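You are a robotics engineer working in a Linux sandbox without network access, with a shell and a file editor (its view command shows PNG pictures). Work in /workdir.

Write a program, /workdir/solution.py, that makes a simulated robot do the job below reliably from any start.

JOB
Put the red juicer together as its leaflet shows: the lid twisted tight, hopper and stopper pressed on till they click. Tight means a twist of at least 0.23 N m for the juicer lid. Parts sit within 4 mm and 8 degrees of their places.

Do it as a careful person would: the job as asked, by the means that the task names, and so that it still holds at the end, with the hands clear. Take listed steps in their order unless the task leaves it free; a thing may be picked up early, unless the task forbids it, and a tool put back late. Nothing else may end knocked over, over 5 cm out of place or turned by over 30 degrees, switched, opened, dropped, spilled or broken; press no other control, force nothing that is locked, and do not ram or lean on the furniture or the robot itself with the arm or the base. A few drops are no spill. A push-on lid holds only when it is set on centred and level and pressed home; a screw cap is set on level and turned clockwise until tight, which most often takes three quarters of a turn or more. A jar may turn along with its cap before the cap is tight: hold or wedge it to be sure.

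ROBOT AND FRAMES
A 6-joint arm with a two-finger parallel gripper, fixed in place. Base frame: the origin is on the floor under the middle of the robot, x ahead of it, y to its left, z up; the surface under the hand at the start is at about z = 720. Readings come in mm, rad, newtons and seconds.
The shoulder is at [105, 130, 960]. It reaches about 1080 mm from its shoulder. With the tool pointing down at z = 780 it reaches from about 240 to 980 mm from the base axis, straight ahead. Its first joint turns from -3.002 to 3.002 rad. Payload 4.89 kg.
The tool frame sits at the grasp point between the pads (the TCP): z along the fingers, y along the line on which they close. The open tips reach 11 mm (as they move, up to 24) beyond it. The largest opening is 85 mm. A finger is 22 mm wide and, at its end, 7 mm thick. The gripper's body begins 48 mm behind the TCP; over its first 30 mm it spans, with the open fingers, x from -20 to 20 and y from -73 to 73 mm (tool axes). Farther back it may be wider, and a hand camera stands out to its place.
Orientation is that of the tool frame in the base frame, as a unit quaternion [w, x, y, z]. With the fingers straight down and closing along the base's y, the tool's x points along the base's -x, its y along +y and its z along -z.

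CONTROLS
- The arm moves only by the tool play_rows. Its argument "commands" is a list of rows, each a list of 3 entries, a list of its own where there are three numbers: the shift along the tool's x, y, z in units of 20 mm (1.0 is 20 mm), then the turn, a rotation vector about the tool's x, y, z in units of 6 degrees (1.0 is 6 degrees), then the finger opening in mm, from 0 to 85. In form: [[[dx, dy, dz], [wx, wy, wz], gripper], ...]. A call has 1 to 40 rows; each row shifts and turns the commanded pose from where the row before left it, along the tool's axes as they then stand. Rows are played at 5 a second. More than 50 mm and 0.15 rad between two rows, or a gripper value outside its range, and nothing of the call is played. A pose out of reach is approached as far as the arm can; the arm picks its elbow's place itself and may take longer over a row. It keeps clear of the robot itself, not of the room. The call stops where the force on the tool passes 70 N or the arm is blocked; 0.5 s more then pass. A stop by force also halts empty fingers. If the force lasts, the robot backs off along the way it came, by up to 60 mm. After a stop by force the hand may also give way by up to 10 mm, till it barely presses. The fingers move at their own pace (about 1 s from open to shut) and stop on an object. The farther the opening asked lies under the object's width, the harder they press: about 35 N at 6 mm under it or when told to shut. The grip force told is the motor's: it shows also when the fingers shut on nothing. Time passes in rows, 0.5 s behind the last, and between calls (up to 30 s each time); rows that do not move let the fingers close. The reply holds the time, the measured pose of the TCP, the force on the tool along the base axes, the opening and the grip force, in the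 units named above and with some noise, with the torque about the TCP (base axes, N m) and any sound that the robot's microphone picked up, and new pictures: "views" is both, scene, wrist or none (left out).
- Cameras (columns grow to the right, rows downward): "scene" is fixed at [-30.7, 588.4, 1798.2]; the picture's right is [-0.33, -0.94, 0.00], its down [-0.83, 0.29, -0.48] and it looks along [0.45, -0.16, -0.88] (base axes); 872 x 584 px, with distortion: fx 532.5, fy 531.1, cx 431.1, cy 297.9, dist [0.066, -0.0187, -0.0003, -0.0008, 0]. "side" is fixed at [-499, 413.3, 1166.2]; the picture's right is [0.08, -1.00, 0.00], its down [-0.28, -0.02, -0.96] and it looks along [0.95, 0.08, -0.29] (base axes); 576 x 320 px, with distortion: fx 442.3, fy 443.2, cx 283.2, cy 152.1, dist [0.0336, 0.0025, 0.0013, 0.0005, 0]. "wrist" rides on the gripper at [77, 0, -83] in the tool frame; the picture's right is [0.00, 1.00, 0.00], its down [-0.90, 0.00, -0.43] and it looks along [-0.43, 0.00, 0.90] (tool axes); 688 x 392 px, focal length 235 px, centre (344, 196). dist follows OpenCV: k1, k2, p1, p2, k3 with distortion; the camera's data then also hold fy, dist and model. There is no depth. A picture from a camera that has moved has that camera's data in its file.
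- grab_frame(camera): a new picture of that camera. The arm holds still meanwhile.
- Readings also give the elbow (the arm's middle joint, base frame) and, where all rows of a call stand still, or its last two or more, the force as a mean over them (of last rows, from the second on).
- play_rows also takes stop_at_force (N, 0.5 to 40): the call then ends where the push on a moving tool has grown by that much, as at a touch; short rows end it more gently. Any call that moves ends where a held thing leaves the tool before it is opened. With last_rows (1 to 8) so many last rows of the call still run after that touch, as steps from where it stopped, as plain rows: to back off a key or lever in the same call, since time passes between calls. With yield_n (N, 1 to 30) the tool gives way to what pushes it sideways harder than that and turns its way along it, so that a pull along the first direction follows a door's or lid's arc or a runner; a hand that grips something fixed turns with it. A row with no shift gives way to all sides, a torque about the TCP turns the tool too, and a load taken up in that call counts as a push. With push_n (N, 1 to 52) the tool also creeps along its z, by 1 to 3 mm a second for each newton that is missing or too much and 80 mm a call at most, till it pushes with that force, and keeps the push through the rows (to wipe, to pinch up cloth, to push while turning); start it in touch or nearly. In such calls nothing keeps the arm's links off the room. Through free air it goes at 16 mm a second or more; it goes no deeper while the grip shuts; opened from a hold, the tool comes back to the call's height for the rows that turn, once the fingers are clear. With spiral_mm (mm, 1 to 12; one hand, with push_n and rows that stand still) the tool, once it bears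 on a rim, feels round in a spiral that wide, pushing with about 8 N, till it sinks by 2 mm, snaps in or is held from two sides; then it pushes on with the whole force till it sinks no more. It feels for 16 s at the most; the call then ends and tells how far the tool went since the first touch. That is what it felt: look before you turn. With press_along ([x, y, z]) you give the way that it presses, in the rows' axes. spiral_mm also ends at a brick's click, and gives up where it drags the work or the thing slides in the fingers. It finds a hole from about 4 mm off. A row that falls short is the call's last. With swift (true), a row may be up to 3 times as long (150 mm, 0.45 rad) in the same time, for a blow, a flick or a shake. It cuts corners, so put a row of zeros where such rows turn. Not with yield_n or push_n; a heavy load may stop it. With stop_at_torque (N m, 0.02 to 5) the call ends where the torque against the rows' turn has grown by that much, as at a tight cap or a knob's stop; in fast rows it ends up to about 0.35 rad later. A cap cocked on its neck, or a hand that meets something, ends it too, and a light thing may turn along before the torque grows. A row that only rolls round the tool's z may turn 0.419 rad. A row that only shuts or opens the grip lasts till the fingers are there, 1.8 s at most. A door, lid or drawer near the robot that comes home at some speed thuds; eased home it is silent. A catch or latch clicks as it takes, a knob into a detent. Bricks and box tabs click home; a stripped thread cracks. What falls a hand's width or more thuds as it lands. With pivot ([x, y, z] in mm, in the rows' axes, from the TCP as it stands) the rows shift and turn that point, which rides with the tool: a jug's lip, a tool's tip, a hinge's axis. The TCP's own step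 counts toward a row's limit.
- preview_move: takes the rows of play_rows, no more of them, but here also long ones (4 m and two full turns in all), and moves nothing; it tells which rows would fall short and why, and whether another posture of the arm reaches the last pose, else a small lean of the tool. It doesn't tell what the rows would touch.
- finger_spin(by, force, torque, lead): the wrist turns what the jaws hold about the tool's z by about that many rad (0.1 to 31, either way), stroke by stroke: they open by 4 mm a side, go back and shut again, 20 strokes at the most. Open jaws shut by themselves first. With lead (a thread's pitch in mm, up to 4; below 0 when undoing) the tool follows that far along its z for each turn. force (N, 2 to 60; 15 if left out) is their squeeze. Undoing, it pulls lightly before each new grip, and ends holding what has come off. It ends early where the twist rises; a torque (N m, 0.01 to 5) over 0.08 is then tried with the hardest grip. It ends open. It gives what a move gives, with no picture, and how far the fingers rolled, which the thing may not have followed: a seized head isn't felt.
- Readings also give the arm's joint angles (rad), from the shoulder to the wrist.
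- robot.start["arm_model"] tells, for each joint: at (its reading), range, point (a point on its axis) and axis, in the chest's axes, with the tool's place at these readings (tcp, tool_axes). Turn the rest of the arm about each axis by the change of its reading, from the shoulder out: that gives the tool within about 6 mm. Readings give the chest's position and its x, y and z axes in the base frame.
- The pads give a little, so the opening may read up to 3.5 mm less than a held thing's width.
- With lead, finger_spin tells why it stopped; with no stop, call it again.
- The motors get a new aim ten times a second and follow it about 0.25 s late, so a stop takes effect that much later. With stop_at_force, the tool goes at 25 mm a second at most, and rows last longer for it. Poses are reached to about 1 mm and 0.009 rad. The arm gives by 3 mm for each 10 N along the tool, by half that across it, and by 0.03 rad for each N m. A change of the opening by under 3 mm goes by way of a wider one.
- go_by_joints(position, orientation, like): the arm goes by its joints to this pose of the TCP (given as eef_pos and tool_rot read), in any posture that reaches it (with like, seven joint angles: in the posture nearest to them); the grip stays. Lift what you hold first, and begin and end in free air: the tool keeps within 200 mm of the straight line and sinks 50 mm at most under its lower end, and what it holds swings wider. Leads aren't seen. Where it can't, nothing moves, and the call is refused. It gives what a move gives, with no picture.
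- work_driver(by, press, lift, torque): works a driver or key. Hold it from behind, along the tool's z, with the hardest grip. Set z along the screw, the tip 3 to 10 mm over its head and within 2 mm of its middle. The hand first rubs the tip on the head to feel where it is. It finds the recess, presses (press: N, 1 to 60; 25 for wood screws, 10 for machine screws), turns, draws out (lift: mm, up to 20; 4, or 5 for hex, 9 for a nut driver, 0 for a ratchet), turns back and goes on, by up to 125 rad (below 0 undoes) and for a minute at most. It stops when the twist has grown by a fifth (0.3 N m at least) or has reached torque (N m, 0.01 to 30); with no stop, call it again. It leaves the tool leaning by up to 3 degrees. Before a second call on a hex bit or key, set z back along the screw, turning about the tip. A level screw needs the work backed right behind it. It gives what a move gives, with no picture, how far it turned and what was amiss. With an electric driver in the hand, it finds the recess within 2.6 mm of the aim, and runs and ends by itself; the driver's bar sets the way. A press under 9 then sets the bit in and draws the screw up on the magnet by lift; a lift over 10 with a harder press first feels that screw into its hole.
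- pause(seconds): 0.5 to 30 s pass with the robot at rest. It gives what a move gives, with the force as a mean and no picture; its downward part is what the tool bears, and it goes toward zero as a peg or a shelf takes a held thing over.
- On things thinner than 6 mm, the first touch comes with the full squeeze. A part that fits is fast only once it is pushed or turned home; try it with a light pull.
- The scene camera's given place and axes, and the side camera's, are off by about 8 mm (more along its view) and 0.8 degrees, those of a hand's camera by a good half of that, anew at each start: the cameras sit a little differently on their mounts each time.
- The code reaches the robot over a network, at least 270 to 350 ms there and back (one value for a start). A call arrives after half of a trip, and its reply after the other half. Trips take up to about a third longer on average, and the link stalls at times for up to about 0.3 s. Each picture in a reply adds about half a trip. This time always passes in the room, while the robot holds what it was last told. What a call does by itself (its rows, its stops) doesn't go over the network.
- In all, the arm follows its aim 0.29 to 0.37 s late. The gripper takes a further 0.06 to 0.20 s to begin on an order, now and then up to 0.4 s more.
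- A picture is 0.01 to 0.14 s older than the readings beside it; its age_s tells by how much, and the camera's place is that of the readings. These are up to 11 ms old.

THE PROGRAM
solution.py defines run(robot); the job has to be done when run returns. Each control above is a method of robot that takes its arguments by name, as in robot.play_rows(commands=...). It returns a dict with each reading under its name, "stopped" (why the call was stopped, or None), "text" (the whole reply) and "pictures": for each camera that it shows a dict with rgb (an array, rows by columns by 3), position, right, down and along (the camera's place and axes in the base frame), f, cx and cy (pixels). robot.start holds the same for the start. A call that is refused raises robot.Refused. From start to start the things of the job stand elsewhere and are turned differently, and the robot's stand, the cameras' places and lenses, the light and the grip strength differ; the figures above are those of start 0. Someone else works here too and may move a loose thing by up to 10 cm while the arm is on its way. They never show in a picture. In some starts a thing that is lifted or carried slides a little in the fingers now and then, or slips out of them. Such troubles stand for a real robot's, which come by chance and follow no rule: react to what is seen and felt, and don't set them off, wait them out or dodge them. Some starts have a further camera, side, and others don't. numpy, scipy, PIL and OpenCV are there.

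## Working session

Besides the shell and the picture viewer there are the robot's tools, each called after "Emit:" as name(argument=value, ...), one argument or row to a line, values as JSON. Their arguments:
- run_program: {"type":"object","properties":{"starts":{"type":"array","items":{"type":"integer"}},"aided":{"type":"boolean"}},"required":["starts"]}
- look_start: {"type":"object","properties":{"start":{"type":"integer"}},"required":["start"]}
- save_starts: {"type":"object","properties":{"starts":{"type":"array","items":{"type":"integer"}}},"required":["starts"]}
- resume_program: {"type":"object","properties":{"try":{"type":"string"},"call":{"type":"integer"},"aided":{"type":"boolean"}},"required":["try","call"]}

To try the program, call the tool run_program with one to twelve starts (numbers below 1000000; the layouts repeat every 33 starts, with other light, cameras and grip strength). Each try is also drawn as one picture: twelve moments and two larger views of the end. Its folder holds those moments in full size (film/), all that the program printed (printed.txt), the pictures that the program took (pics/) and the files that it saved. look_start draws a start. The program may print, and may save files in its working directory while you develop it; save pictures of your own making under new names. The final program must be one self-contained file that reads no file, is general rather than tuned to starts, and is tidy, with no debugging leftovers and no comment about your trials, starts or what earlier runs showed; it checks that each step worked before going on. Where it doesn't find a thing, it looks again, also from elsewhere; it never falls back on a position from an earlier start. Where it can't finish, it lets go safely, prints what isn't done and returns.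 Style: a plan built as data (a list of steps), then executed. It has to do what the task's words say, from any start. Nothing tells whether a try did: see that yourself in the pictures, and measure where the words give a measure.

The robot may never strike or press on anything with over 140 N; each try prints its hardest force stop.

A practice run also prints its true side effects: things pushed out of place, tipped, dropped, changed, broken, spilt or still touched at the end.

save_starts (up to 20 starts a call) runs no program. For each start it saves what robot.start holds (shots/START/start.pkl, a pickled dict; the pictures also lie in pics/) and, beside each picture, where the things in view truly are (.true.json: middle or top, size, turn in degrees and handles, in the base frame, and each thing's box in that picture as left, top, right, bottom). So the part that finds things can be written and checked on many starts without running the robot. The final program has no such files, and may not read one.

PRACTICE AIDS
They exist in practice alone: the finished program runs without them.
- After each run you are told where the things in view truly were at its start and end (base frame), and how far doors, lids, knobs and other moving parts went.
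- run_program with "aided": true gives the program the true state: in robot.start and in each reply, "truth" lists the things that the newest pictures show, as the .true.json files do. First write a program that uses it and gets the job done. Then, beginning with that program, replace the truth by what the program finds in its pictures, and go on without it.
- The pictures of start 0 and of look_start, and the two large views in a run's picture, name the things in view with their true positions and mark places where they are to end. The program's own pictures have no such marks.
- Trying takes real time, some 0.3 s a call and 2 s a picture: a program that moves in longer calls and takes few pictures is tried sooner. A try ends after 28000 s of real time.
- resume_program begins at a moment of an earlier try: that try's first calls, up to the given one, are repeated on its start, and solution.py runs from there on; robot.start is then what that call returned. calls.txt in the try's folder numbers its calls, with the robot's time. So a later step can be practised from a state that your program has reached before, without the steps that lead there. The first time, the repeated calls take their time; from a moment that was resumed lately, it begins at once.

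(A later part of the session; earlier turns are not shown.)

Emit:
run_program(
  starts=[100,109,112,120,121,122,123,124,125,126,127,128],
)

```text
start 100: the program ran to its end; ended at 2121 s after 412 calls; force stops 0; side effects: none; picture: runs/021_start100/film.png
truly, at the start (base frame, mm): juice jug middle [610.0, 198.0, 770.0], turned -168.0 degrees; pulp cup middle [800.0, 293.0, 772.0], turned -137.0 degrees; froth sieve middle [384.0, 419.0, 736.0], turned -129.0 degrees; juicer bowl middle [344.0, 841.0, 762.0], turned 140.0 degrees; hub seal middle [700.0, 591.0, 733.0], turned -9.0 degrees; wiper frame middle [92.0, 803.0, 754.0], turned -23.0 degrees; strainer cone middle [721.0, 390.0, 765.0], turned 161.0 degrees; juicer auger middle [275.0, 532.0, 759.0], turned -91.0 degrees; food pusher middle [437.0, 283.0, 764.0], turned -8.0 degrees; juicer lid middle [243.0, 691.0, 770.0], turned 140.0 degrees; feed hopper middle [948.0, 371.0, 747.0], turned -115.0 degrees; drip stopper middle [525.0, 733.0, 739.0], turned 32.0 degrees
truly, at the end (base frame, mm): juice jug middle [616.0, 497.0, 782.0], turned 135.0 degrees; pulp cup middle [455.0, 660.0, 782.0], turned 135.0 degrees; froth sieve middle [617.0, 497.0, 825.0], turned 134.0 degrees; juicer bowl middle [537.0, 577.0, 897.0], turned -45.0 degrees; hub seal middle [537.0, 578.0, 873.0], turned -11.0 degrees; wiper frame middle [537.0, 577.0, 894.0], turned -70.0 degrees; strainer cone middle [721.0, 390.0, 765.0], turned 161.0 degrees; juicer auger middle [275.0, 532.0, 759.0], turned -90.0 degrees; food pusher middle [437.0, 283.0, 764.0], turned -8.0 degrees; juicer lid middle [243.0, 691.0, 770.0], turned 140.0 degrees; feed hopper middle [948.0, 371.0, 747.0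], turned -115.0 degrees; drip stopper middle [550.0, 309.0, 739.0], turned 78.0 degrees
#25 aside stopper
#117 the arm was stopped on its way (stopped in row 8: the held thing left 
#186 the wiper frame is nowhere to be seen
#230 the wiper frame is nowhere to be seen
#274 the wiper frame is nowhere to be seen
#318 the wiper frame is nowhere to be seen
#364 the wiper frame is nowhere to be seen
#410 the wiper frame is nowhere to be seen
#411 Giving up: the wiper frame is nowhere to be seen.
#412 Not done: wiper frame, strainer, auger, lid, hopper, pusher, stopper

start 109: the program ran to its end; ended at 890 s after 253 calls; force stops 0; side effects: none; picture: runs/021_start109/film.png
truly, at the start (base frame, mm): juice jug middle [568.0, 190.0, 768.0], turned -175.0 degrees; pulp cup middle [763.0, 125.0, 772.0], turned 133.0 degrees; froth sieve middle [385.0, 462.0, 739.0], turned 48.0 degrees; juicer bowl middle [435.0, 771.0, 762.0], turned -45.0 degrees; hub seal middle [714.0, 642.0, 725.0], turned 157.0 degrees; wiper frame middle [234.0, 853.0, 754.0], turned 23.0 degrees; strainer cone middle [708.0, 258.0, 765.0], turned 120.0 degrees; juicer auger middle [472.0, 297.0, 754.0], turned -106.0 degrees; food pusher middle [544.0, 381.0, 772.0], turned 138.0 degrees; juicer lid middle [301.0, 668.0, 770.0], turned -174.0 degrees; feed hopper middle [858.0, 474.0, 746.0], turned -82.0 degrees; drip stopper middle [322.0, 492.0, 731.0], turned 158.0 degrees
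truly, at the end (base frame, mm): juice jug middle [688.0, 425.0, 782.0], turned 135.0 degrees; pulp cup middle [525.0, 589.0, 782.0], turned 135.0 degrees; froth sieve middle [687.0, 426.0, 825.0], turned -45.0 degrees; juicer bowl middle [608.0, 506.0, 897.0], turned -46.0 degrees; hub seal middle [606.0, 508.0, 873.0], turned 158.0 degrees; wiper frame middle [608.0, 507.0, 894.0], turned 17.0 degrees; strainer cone middle [608.0, 508.0, 905.0], turned 123.0 degrees; juicer auger middle [606.0, 508.0, 912.0], turned -106.0 degrees; food pusher middle [606.0, 507.0, 1003.0], turned 138.0 degrees; juicer lid middle [607.0, 507.0, 961.0], turned 56.0 degrees; feed hopper middle [607.0, 507.0, 1012.0], turned -143.0 degrees; drip stopper middle [674.0, 439.0, 886.0], turned -142.0 degrees
#17 aside hub seal
#130 the strainer does not sit in its place
#156 the lid has slipped out
#192 the hopper has slipped out
#253 The juicer is put together.

start 112: the program ran to its end; ended at 935 s after 254 calls; force stops 0; side effects: none; picture: runs/021_start112/film.png
truly, at the start (base frame, mm): juice jug middle [725.0, 232.0, 772.0], turned -90.0 degrees; pulp cup middle [866.0, 114.0, 772.0], turned -134.0 degrees; froth sieve middle [714.0, 88.0, 739.0], turned 131.0 degrees; juicer bowl middle [400.0, 736.0, 762.0], turned -45.0 degrees; hub seal middle [398.0, 378.0, 733.0], turned -134.0 degrees; wiper frame middle [178.0, 771.0, 754.0], turned -130.0 degrees; strainer cone middle [808.0, 334.0, 765.0], turned -45.0 degrees; juicer auger middle [429.0, 310.0, 759.0], turned 53.0 degrees; food pusher middle [323.0, 664.0, 772.0], turned -14.0 degrees; juicer lid middle [233.0, 526.0, 770.0], turned 48.0 degrees; feed hopper middle [945.0, 253.0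, 750.0], turned 145.0 degrees; drip stopper middle [305.0, 457.0, 739.0], turned -122.0 degrees; juicer base middle [571.0, 472.0, 815.0], turned -45.0 degrees; oak board middle [540.0, 455.0, 724.0], turned -45.0 degrees
truly, at the end (base frame, mm): juice jug middle [653.0, 391.0, 782.0], turned 135.0 degrees; pulp cup middle [489.0, 554.0, 782.0], turned 134.0 degrees; froth sieve middle [653.0, 391.0, 825.0], turned 134.0 degrees; juicer bowl middle [573.0, 471.0, 897.0], turned -44.0 degrees; hub seal middle [571.0, 472.0, 873.0], turned -131.0 degrees; wiper frame middle [570.0, 473.0, 894.0], turned -130.0 degrees; strainer cone middle [571.0, 471.0, 905.0], turned 128.0 degrees; juicer auger middle [571.0, 472.0, 912.0], turned 66.0 degrees; food pusher middle [571.0, 471.0, 1003.0], turned -15.0 degrees; juicer lid middle [572.0, 472.0, 961.0], turned -51.0 degrees; feed hopper middle [572.0, 472.0, 1012.0], turned 91.0 degrees; drip stopper middle [640.0, 405.0, 886.0], turned -76.0 degrees
#110 the arm was stopped on its way (stopped in row 9: the held thing left 
#122 the strainer is no longer where it was
#128 the fingers met something on their way to the strainer
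#193 the arm was stopped on its way (stopped in row 11: the held thing left
#254 The juicer is put together.

start 120: the program ran to its end; ended at 811 s after 231 calls; force stops 0; side effects: none; picture: runs/021_start120/film.png
truly, at the start (base frame, mm): juice jug middle [498.0, 108.0, 764.0], turned 164.0 degrees; pulp cup middle [691.0, 74.0, 772.0], turned 73.0 degrees; froth sieve middle [391.0, 217.0, 731.0], turned -49.0 degrees; juicer bowl middle [329.0, 736.0, 762.0], turned -45.0 degrees; hub seal middle [622.0, 520.0, 733.0], turned 26.0 degrees; wiper frame middle [81.0, 787.0, 752.0], turned -174.0 degrees; strainer cone middle [722.0, 464.0, 763.0], turned 129.0 degrees; juicer auger middle [270.0, 400.0, 760.0], turned -121.0 degrees; food pusher middle [578.0, 217.0, 772.0], turned -134.0 degrees; juicer lid middle [212.0, 530.0, 770.0], turned 144.0 degrees; feed hopper middle [873.0, 184.0, 750.0], turned 80.0 degrees; drip stopper middle [324.0, 615.0, 739.0], turned -137.0 degrees; juicer base middle [501.0, 472.0, 815.0], turned -45.0 degrees; oak board middle [469.0, 455.0, 724.0], turned -45.0 degrees
truly, at the end (base frame, mm): juice jug middle [580.0, 391.0, 782.0], turned 135.0 degrees; pulp cup middle [419.0, 555.0, 782.0], turned -45.0 degrees; froth sieve middle [580.0, 392.0, 825.0], turned -45.0 degrees; juicer bowl middle [502.0, 471.0, 897.0], turned -44.0 degrees; hub seal middle [500.0, 472.0, 873.0], turned 27.0 degrees; wiper frame middle [501.0, 473.0, 894.0], turned -172.0 degrees; strainer cone middle [501.0, 473.0, 905.0], turned 130.0 degrees; juicer auger middle [500.0, 473.0, 912.0], turned -116.0 degrees; food pusher middle [500.0, 472.0, 1003.0], turned -119.0 degrees; juicer lid middle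 [500.0, 473.0, 961.0], turned 51.0 degrees; feed hopper middle [500.0, 473.0, 1012.0], turned 94.0 degrees; drip stopper middle [569.0, 406.0, 886.0], turned -61.0 degrees
#231 The juicer is put together.

start 121: the program ran to its end; ended at 803 s after 222 calls; force stops 0; side effects: none; picture: runs/021_start121/film.png
truly, at the start (base frame, mm): juice jug middle [569.0, 173.0, 772.0], turned 154.0 degrees; pulp cup middle [759.0, 445.0, 769.0], turned 31.0 degrees; froth sieve middle [376.0, 236.0, 731.0], turned 179.0 degrees; juicer bowl middle [258.0, 807.0, 762.0], turned -45.0 degrees; hub seal middle [556.0, 656.0, 725.0], turned 52.0 degrees; wiper frame middle [20.0, 759.0, 754.0], turned 86.0 degrees; strainer cone middle [643.0, 545.0, 763.0], turned -32.0 degrees; juicer auger middle [163.0, 549.0, 762.0], turned 134.0 degrees; food pusher middle [94.0, 623.0, 772.0], turned -155.0 degrees; juicer lid middle [175.0, 694.0, 770.0], turned 134.0 degrees; feed hopper middle [835.0, 253.0, 748.0], turned 11.0 degrees; drip stopper middle [334.0, 373.0, 739.0], turned 56.0 degrees; juicer base middle [430.0, 543.0, 815.0], turned -45.0 degrees
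truly, at the end (base frame, mm): juice jug middle [511.0, 463.0, 782.0], turned 135.0 degrees; pulp cup middle [349.0, 624.0, 782.0], turned -45.0 degrees; froth sieve middle [511.0, 464.0, 825.0], turned 135.0 degrees; juicer bowl middle [431.0, 542.0, 897.0], turned -44.0 degrees; hub seal middle [429.0, 543.0, 873.0], turned 50.0 degrees; wiper frame middle [428.0, 543.0, 894.0], turned 86.0 degrees; strainer cone middle [429.0, 543.0, 905.0], turned -29.0 degrees; juicer auger middle [430.0, 543.0, 912.0], turned 136.0 degrees; food pusher middle [429.0, 543.0, 1003.0], turned -139.0 degrees; juicer lid middle [429.0, 543.0, 961.0], turned 45.0 degrees; feed hopper middle [429.0, 543.0, 1012.0], turned 26.0 degrees; drip stopper middle [498.0, 476.0, 886.0], turned 132.0 degrees
#222 The juicer is put together.

start 122: the program ran to its end; ended at 1089 s after 295 calls; force stops 0; side effects: none; picture: runs/021_start122/film.png
truly, at the start (base frame, mm): juice jug middle [411.0, 387.0, 770.0], turned -180.0 degrees; pulp cup middle [660.0, 211.0, 772.0], turned -119.0 degrees; froth sieve middle [733.0, 313.0, 739.0], turned 171.0 degrees; juicer bowl middle [364.0, 842.0, 762.0], turned -45.0 degrees; hub seal middle [268.0, 499.0, 725.0], turned 117.0 degrees; wiper frame middle [104.0, 779.0, 754.0], turned 73.0 degrees; strainer cone middle [781.0, 457.0, 765.0], turned -53.0 degrees; juicer auger middle [335.0, 454.0, 758.0], turned 161.0 degrees; food pusher middle [722.0, 671.0, 741.0], turned 138.0 degrees; juicer lid middle [202.0, 628.0, 770.0], turned -114.0 degrees; feed hopper middle [890.0, 233.0, 747.0], turned 25.0 degrees; drip stopper middle [653.0, 338.0, 739.0], turned 135.0 degrees
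truly, at the end (base frame, mm): juice jug middle [617.0, 496.0, 782.0], turned 135.0 degrees; pulp cup middle [455.0, 660.0, 782.0], turned 135.0 degrees; froth sieve middle [616.0, 495.0, 825.0], turned 135.0 degrees; juicer bowl middle [536.0, 578.0, 897.0], turned -46.0 degrees; hub seal middle [535.0, 579.0, 873.0], turned 115.0 degrees; wiper frame middle [536.0, 577.0, 894.0], turned 73.0 degrees; strainer cone middle [536.0, 579.0, 905.0], turned -53.0 degrees; juicer auger middle [535.0, 579.0, 912.0], turned -104.0 degrees; food pusher middle [536.0, 579.0, 1003.0], turned 140.0 degrees; juicer lid middle [535.0, 579.0, 961.0], turned 156.0 degrees; feed hopper middle [535.0, 579.0, 1012.0], turned 41.0 degrees; drip stopper middle [602.0, 510.0, 886.0], turned -135.0 degrees
#19 aside pusher
#48 the juice jug is no longer where it was
#152 the arm was stopped on its way (stopped in row 8: the held thing left 
#295 The juicer is put together.

start 123: the program ran to its end; ended at 804 s after 220 calls; force stops 0; side effects: none; picture: runs/021_start123/film.png
truly, at the start (base frame, mm): juice jug middle [710.0, 255.0, 772.0], turned -46.0 degrees; pulp cup middle [635.0, 136.0, 772.0], turned 59.0 degrees; froth sieve middle [600.0, 221.0, 739.0], turned -141.0 degrees; juicer bowl middle [364.0, 771.0, 762.0], turned -45.0 degrees; hub seal middle [665.0, 527.0, 733.0], turned -161.0 degrees; wiper frame middle [92.0, 797.0, 752.0], turned -120.0 degrees; strainer cone middle [870.0, 311.0, 765.0], turned -23.0 degrees; juicer auger middle [352.0, 318.0, 754.0], turned -31.0 degrees; food pusher middle [492.0, 195.0, 764.0], turned -126.0 degrees; juicer lid middle [223.0, 580.0, 770.0], turned -52.0 degrees; feed hopper middle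 [831.0, 127.0, 750.0], turned 116.0 degrees; drip stopper middle [292.0, 480.0, 739.0], turned 100.0 degrees; juicer base middle [536.0, 508.0, 815.0], turned -45.0 degrees
truly, at the end (base frame, mm): juice jug middle [616.0, 427.0, 782.0], turned -46.0 degrees; pulp cup middle [455.0, 589.0, 782.0], turned -44.0 degrees; froth sieve middle [618.0, 427.0, 825.0], turned 134.0 degrees; juicer bowl middle [537.0, 506.0, 897.0], turned -44.0 degrees; wiper frame middle [537.0, 508.0, 894.0], turned -118.0 degrees; strainer cone middle [535.0, 508.0, 905.0], turned -22.0 degrees; juicer auger middle [536.0, 508.0, 912.0], turned -32.0 degrees; food pusher middle [535.0, 508.0, 1003.0], turned -95.0 degrees; juicer lid middle [536.0, 508.0, 961.0], turned -141.0 degrees; feed hopper middle [536.0, 508.0, 1012.0], turned 147.0 degrees; drip stopper middle [605.0, 441.0, 886.0], turned 146.0 degrees
#220 The juicer is put together.

start 124: the program ran to its end; ended at 844 s after 242 calls; force stops 0; side effects: none; picture: runs/021_start124/film.png
truly, at the start (base frame, mm): juice jug middle [598.0, 656.0, 770.0], turned 54.0 degrees; pulp cup middle [634.0, 241.0, 772.0], turned -77.0 degrees; froth sieve middle [468.0, 330.0, 739.0], turned -62.0 degrees; juicer bowl middle [293.0, 842.0, 762.0], turned -45.0 degrees; hub seal middle [398.0, 491.0, 733.0], turned 52.0 degrees; wiper frame middle [9.0, 845.0, 753.0], turned -166.0 degrees; strainer cone middle [764.0, 458.0, 765.0], turned 96.0 degrees; juicer auger middle [288.0, 511.0, 762.0], turned -7.0 degrees; food pusher middle [220.0, 473.0, 742.0], turned -77.0 degrees; juicer lid middle [136.0, 601.0, 769.0], turned -77.0 degrees; feed hopper middle [856.0, 262.0, 747.0], turned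 8.0 degrees; drip stopper middle [388.0, 378.0, 739.0], turned -176.0 degrees; packing ring middle [441.0, 412.0, 733.0], turned 135.0 degrees
truly, at the end (base frame, mm): juice jug middle [547.0, 496.0, 782.0], turned 135.0 degrees; pulp cup middle [383.0, 659.0, 782.0], turned 135.0 degrees; froth sieve middle [547.0, 496.0, 825.0], turned -45.0 degrees; juicer bowl middle [467.0, 577.0, 897.0], turned -44.0 degrees; hub seal middle [466.0, 578.0, 873.0], turned 51.0 degrees; wiper frame middle [466.0, 579.0, 894.0], turned -166.0 degrees; strainer cone middle [466.0, 577.0, 905.0], turned 97.0 degrees; juicer auger middle [465.0, 578.0, 912.0], turned -34.0 degrees; food pusher middle [466.0, 579.0, 1003.0], turned 11.0 degrees; juicer lid middle [465.0, 578.0, 962.0], turned -169.0 degrees; feed hopper middle [465.0, 578.0, 1012.0], turned 22.0 degrees; drip stopper middle [534.0, 511.0, 886.0], turned -100.0 degrees
#79 aside hub seal
#84 the hub seal sits badly in the fingers
#242 The juicer is put together.

start 125: the program ran to its end; ended at 872 s after 254 calls; force stops 0; side effects: none; picture: runs/021_start125/film.png
truly, at the start (base frame, mm): juice jug middle [664.0, 132.0, 772.0], turned 36.0 degrees; pulp cup middle [755.0, 71.0, 772.0], turned 90.0 degrees; froth sieve middle [391.0, 270.0, 736.0], turned 179.0 degrees; juicer bowl middle [329.0, 736.0, 762.0], turned -45.0 degrees; hub seal middle [444.0, 166.0, 725.0], turned -106.0 degrees; wiper frame middle [101.0, 804.0, 753.0], turned 57.0 degrees; strainer cone middle [798.0, 337.0, 765.0], turned -177.0 degrees; juicer auger middle [246.0, 361.0, 754.0], turned -150.0 degrees; food pusher middle [312.0, 469.0, 772.0], turned 138.0 degrees; juicer lid middle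 [192.0, 550.0, 770.0], turned -20.0 degrees; feed hopper middle [905.0, 169.0, 747.0], turned -165.0 degrees; drip stopper middle [588.0, 144.0, 739.0], turned 100.0 degrees
truly, at the end (base frame, mm): juice jug middle [581.0, 392.0, 782.0], turned 135.0 degrees; pulp cup middle [419.0, 553.0, 782.0], turned -45.0 degrees; froth sieve middle [582.0, 392.0, 825.0], turned 135.0 degrees; juicer bowl middle [502.0, 471.0, 897.0], turned -44.0 degrees; hub seal middle [501.0, 473.0, 873.0], turned -107.0 degrees; wiper frame middle [500.0, 472.0, 894.0], turned 49.0 degrees; strainer cone middle [501.0, 472.0, 905.0], turned -176.0 degrees; juicer auger middle [501.0, 472.0, 912.0], turned -157.0 degrees; food pusher middle [500.0, 473.0, 1003.0], turned 138.0 degrees; juicer lid middle [500.0, 472.0, 962.0], turned -106.0 degrees; feed hopper middle [500.0, 472.0, 1012.0], turned -166.0 degrees; drip stopper middle [569.0, 405.0, 886.0], turned -155.0 degrees
#23 the arm was stopped on its way (stopped in row 25: the held thing left
#54 the arm was stopped on its way (stopped in row 18: the held thing left
#254 The juicer is put together.

start 126: the program ran to its end; ended at 797 s after 230 calls; force stops 0; side effects: none; picture: runs/021_start126/film.png
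truly, at the start (base frame, mm): juice jug middle [767.0, 238.0, 772.0], turned -33.0 degrees; pulp cup middle [751.0, 574.0, 770.0], turned -159.0 degrees; froth sieve middle [622.0, 288.0, 739.0], turned -60.0 degrees; juicer bowl middle [364.0, 842.0, 762.0], turned -45.0 degrees; hub seal middle [316.0, 606.0, 733.0], turned 61.0 degrees; wiper frame middle [131.0, 900.0, 753.0], turned -150.0 degrees; strainer cone middle [697.0, 371.0, 765.0], turned 140.0 degrees; juicer auger middle [674.0, 658.0, 758.0], turned -11.0 degrees; food pusher middle [271.0, 479.0, 764.0], turned -177.0 degrees; juicer lid middle [192.0, 641.0, 770.0], turned 37.0 degrees; feed hopper middle [911.0, 301.0, 750.0], turned -28.0 degrees; drip stopper middle [509.0, 294.0, 731.0], turned -24.0 degrees
truly, at the end (base frame, mm): juice jug middle [616.0, 498.0, 782.0], turned -45.0 degrees; pulp cup middle [454.0, 660.0, 782.0], turned 135.0 degrees; froth sieve middle [617.0, 498.0, 825.0], turned -45.0 degrees; juicer bowl middle [537.0, 578.0, 897.0], turned -44.0 degrees; hub seal middle [535.0, 580.0, 873.0], turned 61.0 degrees; wiper frame middle [536.0, 579.0, 894.0], turned -153.0 degrees; strainer cone middle [535.0, 580.0, 905.0], turned 140.0 degrees; juicer auger middle [536.0, 579.0, 912.0], turned -35.0 degrees; food pusher middle [535.0, 578.0, 1003.0], turned -178.0 degrees; juicer lid middle [535.0, 579.0, 961.0], turned -52.0 degrees; feed hopper middle [535.0, 579.0, 1012.0], turned -29.0 degrees; drip stopper middle [604.0, 512.0, 886.0], turned 66.0 degrees
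#63 the bowl is no longer where it was
#230 The juicer is put together.

start 127: the program ran to its end; ended at 817 s after 234 calls; force stops 0; side effects: none; picture: runs/021_start127/film.png
truly, at the start (base frame, mm): juice jug middle [763.0, 265.0, 772.0], turned 23.0 degrees; pulp cup middle [980.0, 232.0, 772.0], turned -36.0 degrees; froth sieve middle [639.0, 257.0, 739.0], turned -45.0 degrees; juicer bowl middle [435.0, 771.0, 762.0], turned -45.0 degrees; hub seal middle [307.0, 510.0, 730.0], turned 44.0 degrees; wiper frame middle [204.0, 740.0, 754.0], turned -165.0 degrees; strainer cone middle [898.0, 434.0, 763.0], turned 109.0 degrees; juicer auger middle [454.0, 299.0, 754.0], turned -3.0 degrees; food pusher middle [514.0, 387.0, 772.0], turned -137.0 degrees; juicer lid middle [345.0, 635.0, 770.0], turned -45.0 degrees; feed hopper middle [723.0, 129.0, 750.0], turned -141.0 degrees; drip stopper middle [561.0, 195.0, 731.0], turned 64.0 degrees; juicer base middle [607.0, 508.0, 815.0], turned -45.0 degrees; packing ring middle [582.0, 342.0, 733.0], turned 135.0 degrees; oak board middle [575.0, 490.0, 724.0], turned -45.0 degrees
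truly, at the end (base frame, mm): juice jug middle [688.0, 426.0, 782.0], turned -45.0 degrees; pulp cup middle [525.0, 589.0, 782.0], turned -45.0 degrees; froth sieve middle [688.0, 426.0, 825.0], turned -45.0 degrees; juicer bowl middle [608.0, 506.0, 897.0], turned -44.0 degrees; hub seal middle [607.0, 507.0, 873.0], turned 46.0 degrees; wiper frame middle [606.0, 507.0, 894.0], turned 150.0 degrees; strainer cone middle [607.0, 508.0, 905.0], turned 109.0 degrees; juicer auger middle [607.0, 508.0, 912.0], turned 7.0 degrees; food pusher middle [607.0, 507.0, 1003.0], turned -105.0 degrees; juicer lid middle [607.0, 507.0, 961.0], turned 179.0 degrees; feed hopper middle [607.0, 507.0, 1012.0], turned -111.0 degrees; drip stopper middle [676.0, 440.0, 886.0], turned 170.0 degrees
truly, parts that move: brown box back bottom flap turns from 90 (shut) to 0 (open) degrees: 0 at the start, 0 to 0 on the way, 0 at the end; brown box left bottom flap turns from 90 (shut) to 0 (open) degrees: 0 at the start, 0 to 0 on the way, 0 at the end
#97 the wiper frame has slipped out
#155 the lid is no longer where it was
#234 The juicer is put together.

start 128: the program ran to its end; ended at 777 s after 224 calls; force stops 0; side effects: none; picture: runs/021_start128/film.png
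truly, at the start (base frame, mm): juice jug middle [718.0, 121.0, 772.0], turned -33.0 degrees; pulp cup middle [942.0, 211.0, 770.0], turned -51.0 degrees; froth sieve middle [499.0, 138.0, 731.0], turned 61.0 degrees; juicer bowl middle [364.0, 771.0, 762.0], turned -45.0 degrees; hub seal middle [416.0, 298.0, 725.0], turned 99.0 degrees; wiper frame middle [146.0, 751.0, 754.0], turned -93.0 degrees; strainer cone middle [716.0, 325.0, 765.0], turned 136.0 degrees; juicer auger middle [273.0, 452.0, 758.0], turned -107.0 degrees; food pusher middle [326.0, 304.0, 764.0], turned 134.0 degrees; juicer lid middle [265.0, 623.0, 770.0], turned -54.0 degrees; feed hopper middle [802.0, 483.0, 742.0], turned -118.0 degrees; drip stopper middle [605.0, 269.0, 739.0], turned -172.0 degrees; juicer base middle [536.0, 508.0, 815.0], turned -45.0 degrees; oak board middle [504.0, 490.0, 724.0], turned -45.0 degrees; packing ring middle [511.0, 342.0, 733.0], turned 135.0 degrees
truly, at the end (base frame, mm): juice jug middle [617.0, 427.0, 782.0], turned -45.0 degrees; pulp cup middle [454.0, 589.0, 782.0], turned -45.0 degrees; froth sieve middle [617.0, 427.0, 825.0], turned -45.0 degrees; juicer bowl middle [538.0, 506.0, 897.0], turned -44.0 degrees; hub seal middle [536.0, 507.0, 873.0], turned 103.0 degrees; wiper frame middle [537.0, 506.0, 894.0], turned -92.0 degrees; strainer cone middle [536.0, 508.0, 905.0], turned 136.0 degrees; juicer auger middle [536.0, 507.0, 912.0], turned -106.0 degrees; food pusher middle [536.0, 507.0, 1003.0], turned 134.0 degrees; juicer lid middle [536.0, 507.0, 961.0], turned -143.0 degrees; feed hopper middle [536.0, 507.0, 1012.0], turned -118.0 degrees; drip stopper middle [605.0, 440.0, 886.0], turned -82.0 degrees
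#52 the arm was stopped on its way (stopped in row 10: the held thing left
#224 The juicer is put together.
```

```bash
cd /workdir && ls && wc -l src/*.py && cat runs/021_start100/log.txt | tail -80
```

```text
ba.py
build.py
collect.py
core.py
core_old.py
d24.pkl
d7.py
dbg.py
dev.py
e1.py
e10.py
e11.py
e12.py
e2.py
e3.py
e4.py
e5.py
e6.py
e7.py
e8.py
e9.py
ed.py
ex1.py
ex_close.py
ex_err.py
ex_job.py
fake.py
fit7.pkl
geo.py
lg.sh
log.txt
m2.py
pics
prof.py
runs
shots
shots.pkl
shots.py
show.py
solution.py
src
src_019
start0
t1.py
t10.py
t11.py
t12.py
t13.py
t14.py
t15.py
t16.py
t17.py
t18.py
t19.py
t2.py
t20.py
t21.py
t22.py
t23.py
t24.py
t25.py
t26.py
t27.py
t3.py
t30.py
t31.py
t32.py
t33.py
t34.py
t35.py
t36.py
t37.py
t38.py
t39.py
t4.py
t40.py
t41.py
t42.py
t43.py
t44.py
t5.py
t6.py
t7.py
t8.py
t9.py
tr.py
v
  337 src/a_shapes.py
  178 src/b_sight.py
  174 src/c_find.py
  172 src/d_arm.py
  176 src/e_room.py
  141 src/f_grips.py
  185 src/g_eyes.py
  432 src/h_job.py
 1795 total
  #354 play9P  [507.4,713.0,1058.1]F[0.5,0.1,-0.8] w85.4
  #355 play40  [729.0,532.6,1001.6]F[0.4,-0.6,0.1] w85.4
  #356 play3P  [733.8,537.0,978.6]F[0.3,0.2,0.5] w85.4
  #357 play8P  [800.1,447.1,959.6]F[0.6,-1.1,0.4] w85.4
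  #358 play6P  [916.3,325.0,959.1]F[0.3,0.2,-0.4] w85.4
  #359 play32P  [353.7,935.5,923.1]F[0.6,0.2,0.3] w85.4
  #360 play20P  [314.1,963.2,862.1]F[0.4,0.1,-0.2] w85.4
search_round wiper frame [ 332. 1009.  776.] 200 False None
  #361 play17P  [321.6,937.1,931.6]F[0.2,-0.3,-0.4] w85.4
  #362 play30P  [389.4,907.2,928.0]F[0.6,0.1,0.2] w85.4
search_round wiper frame [369. 972. 777.] 200 False None
  #363 play9P  [345.3,894.4,897.5]F[0.6,0.5,-1.0] w85.4
  #364 play17P  [305.1,910.3,898.7]F[0.0,0.0,0.3] w85.4
search_round wiper frame [337. 940. 775.] 200 False None
survey (250, 6, 3) wiper frame None
!!! the wiper frame is nowhere to be seen
  #365 play1 stop12 [302.4,901.8,942.5]F[-0.9,-0.2,-0.1] w85.4
===== wiper frame
  #366 play11P  [99.3,778.2,959.7]F[-1.1,0.5,-0.2] w85.4
  #367 play9P  [306.5,579.7,960.8]F[-0.4,-0.3,0.5] w85.4
  #368 play20P  [536.7,351.0,960.5]F[0.3,0.2,-0.8] w85.4
  #369 play8P  [730.9,152.7,960.5]F[-0.3,-0.1,0.0] w85.4
  #370 play28P  [883.5,358.4,957.7]F[0.4,-0.4,-0.6] w85.4
  #371 play40  [743.6,524.1,955.7]F[-0.4,0.0,0.1] w85.4
  #372 play1P  [743.5,524.1,955.9]F[-0.7,0.1,-0.3] w85.4
  #373 play40  [482.4,770.3,1089.6]F[-0.9,-0.1,1.0] w85.4
  #374 play8P  [485.9,792.5,967.9]F[-0.1,0.0,0.3] w85.4
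  #375 play8P  [283.9,936.8,959.0]F[0.3,-0.4,0.4] w85.4
  #376 play3P  [317.9,912.0,944.5]F[-0.3,-0.1,0.0] w85.4
  #377 play33P  [349.1,898.1,905.9]F[-0.4,0.5,-0.1] w85.4
search_round wiper frame [336. 937. 782.] 200 False None
  #378 play9P  [103.8,751.9,871.4]F[0.3,-0.2,-0.4] w85.4
  #379 play15P  [87.3,752.6,871.8]F[0.3,-0.5,0.1] w85.4
search_round wiper frame [ 96. 759. 775.] 200 False None
  #380 play16P  [276.8,945.1,869.5]F[0.8,0.2,0.1] w85.4
  #381 play15P  [274.8,929.7,861.5]F[-0.8,-0.2,-0.1] w85.4
search_round wiper frame [292. 975. 777.] 200 False None
survey (320, 4, 2) wiper frame None
  #382 play18P  [492.4,548.8,1076.4]F[0.4,-0.1,-0.4] w85.4
  #383 play15P  [517.8,629.2,1075.4]F[0.9,0.7,0.2] w85.4
search_aloft wiper frame [536. 579. 728.] True 537.0,577.8,866.3 y0 t1.0
  #384 play5P  [504.6,602.8,1092.0]F[0.6,-1.3,0.0] w85.4
  #385 play28P  [564.6,548.2,1092.0]F[-0.1,-0.6,0.3] w85.4
measure wiper frame 537.0,577.8,866.3 y0 t1.0 0.29
search_round wiper frame [537. 578. 893.] 180 False 537.0,577.8,866.3 y0 t1.0
  #386 play19P  [115.6,776.2,958.2]F[0.5,-0.6,0.0] w85.4
  #387 play6P  [235.9,660.8,956.5]F[0.4,0.5,0.2] w85.4
  #388 play12P  [340.9,499.2,957.4]F[1.1,-0.1,0.5] w85.4
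  #389 play12P  [469.3,371.4,957.8]F[0.1,0.1,0.6] w85.4
  #390 play10P  [613.2,287.0,957.2]F[-0.9,0.1,-0.1] w85.4
  #391 play6P  [737.3,160.2,957.1]F[0.2,0.4,0.1] w85.4
  #392 play4P  [812.8,253.5,956.8]F[-0.2,0.1,0.4] w85.4
  #393 play6P  [712.1,386.6,956.0]F[0.6,0.7,0.0] w85.4
  #394 play9P  [581.5,493.1,1058.9]F[-0.8,-0.1,-0.1] w85.4
  #395 play10P  [461.4,615.8,1060.1]F[0.6,0.2,0.0] w85.4
  #396 play13P  [329.3,735.9,958.4]F[0.1,0.6,0.2] w85.4
  #397 play26P  [199.2,836.3,957.7]F[-0.1,-0.3,-0.6] w85.4
  #398 play5P  [296.1,935.3,959.1]F[0.1,0.8,0.6] w85.4
  #399 play6P  [414.0,816.7,958.5]F[0.4,-0.3,-0.3] w85.4
  #400 play9P  [508.1,714.4,1056.9]F[0.2,-0.8,0.2] w85.4
  #401 play40  [729.7,535.8,999.9]F[-0.6,0.8,-0.2] w85.4
  #402 play3P  [734.3,539.8,976.9]F[-0.7,0.4,-0.8] w85.4
  #403 play8P  [801.1,449.5,957.2]F[-0.1,0.1,-0.3] w85.4
  #404 play6P  [917.2,327.4,957.8]F[0.1,0.5,-0.3] w85.4
  #405 play32P  [352.9,935.9,923.8]F[-0.2,0.6,0.1] w85.4
  #406 play21P  [313.8,964.2,862.6]F[0.4,0.1,0.3] w85.4
search_round wiper frame [ 332. 1008.  777.] 200 False None
  #407 play10P  [314.9,895.9,894.6]F[0.9,0.0,-0.1] w85.4
  #408 play22P  [352.6,896.5,931.4]F[-0.8,0.4,-0.1] w85.4
search_round wiper frame [336. 942. 773.] 200 False None
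  #409 play3P  [320.7,930.4,933.2]F[0.5,-0.9,-0.7] w85.4
  #410 play38P  [287.6,945.8,867.1]F[-0.7,0.0,-0.4] w85.4
search_round wiper frame [303. 975. 775.] 200 False None
survey (250, 6, 3) wiper frame None
!!! the wiper frame is nowhere to be seen
  #411 play1 stop12 [283.2,927.0,907.5]F[0.1,0.0,-0.3] w85.4
!!! Giving up: the wiper frame is nowhere to be seen.
  #412 play25  [451.2,-0.2,1105.8]F[-0.3,1.3,0.3] w85.4
!!! Not done: wiper frame, strainer, auger, lid, hopper, pusher, stopper
MEM 340 CPU 837
```

```bash
cd /workdir && cat src/g_eyes.py
```

```text
# ---------------------------------------------------------------- looking

SURE = 0.36   # the likeness from which a thing counts as seen
PLAIN = 0.45  # and from which no other pose is tried
SURVEYS = [(320, 4, 2), (250, 6, 3)]  # the distance, columns and rows of views over the table, coarse and fine
LEANS = (0, 20, 40, 60, 85, 110, 135, 160, 180)  # that are tried for a part which has fallen onto other things


def levelled(shape, frame):
    """The pose stood exactly upright, about the shape's middle."""
    middle = carry(frame, shape.middle)
    return pose(middle, swing(frame[:3, 2], UP) @ frame[:3, :3]) @ shift(*-shape.middle)


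def evidence(shape, frame, match, views, others):
    """How many more of a shape's edges the views show than chance would, with a little credit for standing upright."""
    return (match - 0.25 + 0.03 * frame[2, 2]) * sum(len(view.edges(shape, frame, others)) for view in views)


class Eyes:
    """Keeps the room's list of what stands where true, with the hand camera."""

    def __init__(self, pilot):
        self.pilot, self.arm, self.room = pilot, pilot.arm, pilot.room

    def find_base(self):
        """Find the juicer's base, and measure on it how the camera sits on the hand."""
        shape, views = SHAPES["base"], [self.arm.view or self.arm.look()]
        for azimuth, distance in ((20, 560), (45, 600), (-10, 560), (30, 700), (65, 560), (-35, 560), (5, 700)):
            position = carry(turn("z", azimuth), (distance, 0, self.room.board + 400))
            views.append(self.pilot.travel(self.pilot.kinematics.tool(position, -UP, 0), look=True))
            sweep = Sweep(views, shift(560, 200, self.room.board), (420, 680))
            frame, score = search(shape, sweep, apart, rests=[np.eye(4)], start=12)
            if score > 0.25 and len(views) > 2 and self.calibrate(frame, views):
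                return
        raise Trouble("the juicer's base is nowhere to be seen")

    def calibrate(self, guess, views):
        shape, room = SHAPES["base"], self.room
        outward = unit(np.append(guess[:2, 3], 0))
        yaw = heading(guess[:3, 0]) + 180 * (guess[:3, 1] @ outward < 0)
        room.bench = room.places["base"] = shift(*guess[:2, 3], room.board) @ turn("z", yaw)
        sights = [(0.15, -0.5, 270), (0.05, 0, 330), (0.8, 0, 250), (0.15, 0.5, 270), (-0.4, 0.3, 240)]
        views = views + [self.pilot.look_at(carry(room.bench, (0, 0, 90)), distance,
                                            out * outward + side * np.cross(UP, outward) - UP)
                         for out, side, distance in sights]
        flip = max((np.eye(4), turn("z", 180)),
                   key=lambda turned: colour_share(shape, room.bench @ turned, ("print", LABELS), views[-5:]))
        frame, score = fit(shape, room.bench @ flip, views, (), 14, (30, 30, 0.5, 0.01, 0.01, 10), calibrate=True)
        if score < 0.45:
            self.arm.mount[:], room.bench, room.places = pose(LENS, LENS_AXES), None, {}
            return False
        room.bench, room.places["base"] = frame @ flip, frame
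        return True

    def known(self, but=None):
        return [(SHAPES[name], place) for name, place in self.room.places.items() if name != but]

    def possible(self, shape, frame, others):
        return apart(shape, frame, others) and self.room.backdrop(carry(frame, shape.skin[::4])).min() > -20

    def survey(self, names, distance, columns, rows):
        """Look over the whole table for the things named, then closely at each one in doubt."""
        base, views = self.room.bench, []
        for row, behind in enumerate(np.linspace(-170, 110, rows)):
            for along in np.linspace(-430, 430, columns)[::(-1) ** row]:
                views.append(self.pilot.look_at(carry(base, (along, behind, 0)), distance, -UP, above=230))
        sweep = Sweep(views, base @ shift(0, -40, -BOARD / 2), (630, 340))
        doubtful = {}
        for name in names:
            frame, score = search(SHAPES[name], sweep, self.possible, self.known(), rests=[np.eye(4)])
            if score > PLAIN:
                self.room.places[name] = frame
            else:
                doubtful[name] = score
        for name in sorted(doubtful, key=doubtful.get, reverse=True):
            shape, ruled_out = SHAPES[name], []
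            for _ in range(3):
                frame, _ = search(shape, sweep, self.possible, self.known() + ruled_out, count=5)
                if frame is None or self.search_round(name, carry(frame, shape.middle), 200, hint=frame):
                    break
                ruled_out.append((SHAPES["stopper"], shift(*carry(frame, shape.middle) - SHAPES["stopper"].middle)))

    def two_views(self, name, point, distance, unlike=()):
        """Views of a point, with the hand too high to meet a thing that may lie anywhere round it."""
        above = max(130, self.room.round(point, but=name)[1] + SHAPES[name].height + 50)
        first = self.pilot.look_at(point, distance, unlike=unlike, above=above)
        return [first, self.pilot.look_at(point, distance, unlike=[*unlike, first], above=above)]

    def search_round(self, name, point, distance, views=None, hint=None, least=SURE):
        """Search the table round a point, in the given views or in new ones; gives whether the thing was found."""
        shape, others = SHAPES[name], self.known(but=name)
        views = views or self.two_views(name, point, distance)
        sweep = Sweep(views, shift(*point[:2], self.room.board - BOARD / 2), [0.85 * distance] * 2, 0.3 * shape.reach)
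        frame, score = search(shape, sweep, self.possible, others, count=5)
        if hint is not None:
            hint = fit(shape, hint, views, others, 6)[0]
            if (hinted := likeness(shape, hint, views, others)) > score and self.possible(shape, hint, others):
                frame, score = hint, hinted
        if score > least:
            self.room.places[name] = frame
        return score > least

    def search_aloft(self, name, point, views=()):
        """Search on and in the things that stand round a point."""
        shape, floor = SHAPES[name], self.room.board
        others, top = self.room.round(point, but=name)
        if others:
            views = [*views, *self.two_views(name, np.append(point[:2], floor + 0.8 * top), 230, views)]
            rests = [shape.grounded(turn("y", lean) @ turn("z", roll)) for lean in LEANS
                     for roll in range(0, shape.repeats if shape.repeats and lean % 180 else 1, 60)]
            sweep = Sweep(views, shift(*point[:2], floor), [80 + shape.radius] * 2, rise=top + 4)
            frame, score = search(shape, sweep, lodged, others, 2, rests, start=5 + 0.15 * shape.reach)
            if score > SURE:
                self.room.places[name] = frame

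    def measure(self, name, views, start=6.0, twins=True):
        """Fit a thing anew to these views; gives its likeness. It counts as upright unless they show otherwise."""
        shape, others = SHAPES[name], self.room.others(name)
        frame, score = fit(shape, self.room.places[name], views, others, start)
        if shape.twin and twins:
            flipped = frame @ shift(*shape.middle) @ turn(shape.twin, 180) @ shift(*-shape.middle)
            frame, score = max((frame, score), fit(shape, flipped, views, others, start),
                               key=lambda found: evidence(shape, *found, views, others))
        if angle(frame[:3, 2], UP) < 14:
            level, level_score = fit(shape, levelled(shape, frame), views, others, 2, (9, 9, 9, 0.02, 0.02, 9))
            frame = level if level_score > 0.94 * score else frame
        score = likeness(shape, frame, views, others)
        if score > SURE:
            self.room.places[name] = frame
        return score

    def follow_up(self, name, views):
        """Correct the place of a standing thing that may have slid a little."""
        shape, place, others = SHAPES[name], self.room.places[name], self.room.others(name)
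        frame, score = fit(shape, place, views, others, 6, (5, 5, 0.05, 0.02, 0.02, 3))
        if score > max(0.3, agreement(shape, place, views, others)):
            self.room.places[name] = frame

    def inspect(self, name):
        """Two close views of the place where a thing is thought to be."""
        shape = SHAPES[name]
        middle, self.arm.opening = carry(self.room.places[name], shape.middle), 85.0
        first = self.pilot.look_at(middle, 130 + shape.reach, shows=name)
        return [first, self.pilot.look_at(middle, 130 + shape.reach, unlike=[first], shows=name)]

    def confirm(self, name):
        """Close views that show a thing at its place or just beside it; if there are none, the place is forgotten."""
        for _ in range(4 * (name in self.room.places)):
            views = self.inspect(name)
            score = self.measure(name, views)
            point = carry(self.room.places[name], SHAPES[name].middle)
            if score > PLAIN or not self.search_round(name, point, 180, views, least=max(SURE, score + 0.06)):
                if score > SURE:
                    return views
                break
        self.room.places.pop(name, None)
        return None

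    def searches(self, name, point):
        """Ever wider searches for a thing that has gone from a point or has fallen there."""
        if point is not None:
            views = self.two_views(name, point, 310)
            yield self.search_round(name, point, 310, views)
            yield self.search_aloft(name, point, views)
        yield self.survey([name], *SURVEYS[0])
        yield self.search_aloft(name, self.room.bench[:3, 3])
        yield self.survey([name], *SURVEYS[1])

    def locate(self, name, point=None):
        """Find a thing where it was last seen, near there or anywhere; gives close views of it."""
        if name in self.room.places:
            point = carry(self.room.places[name], SHAPES[name].middle)
            if views := self.confirm(name):
                return views
        self.room.lost = name
        for _ in self.searches(name, point):
            if self.confirm(name):
                self.room.lost = None
                views = self.inspect(name)
                self.measure(name, views)
                return views
        raise Trouble(f"the {name} is nowhere to be seen")
```

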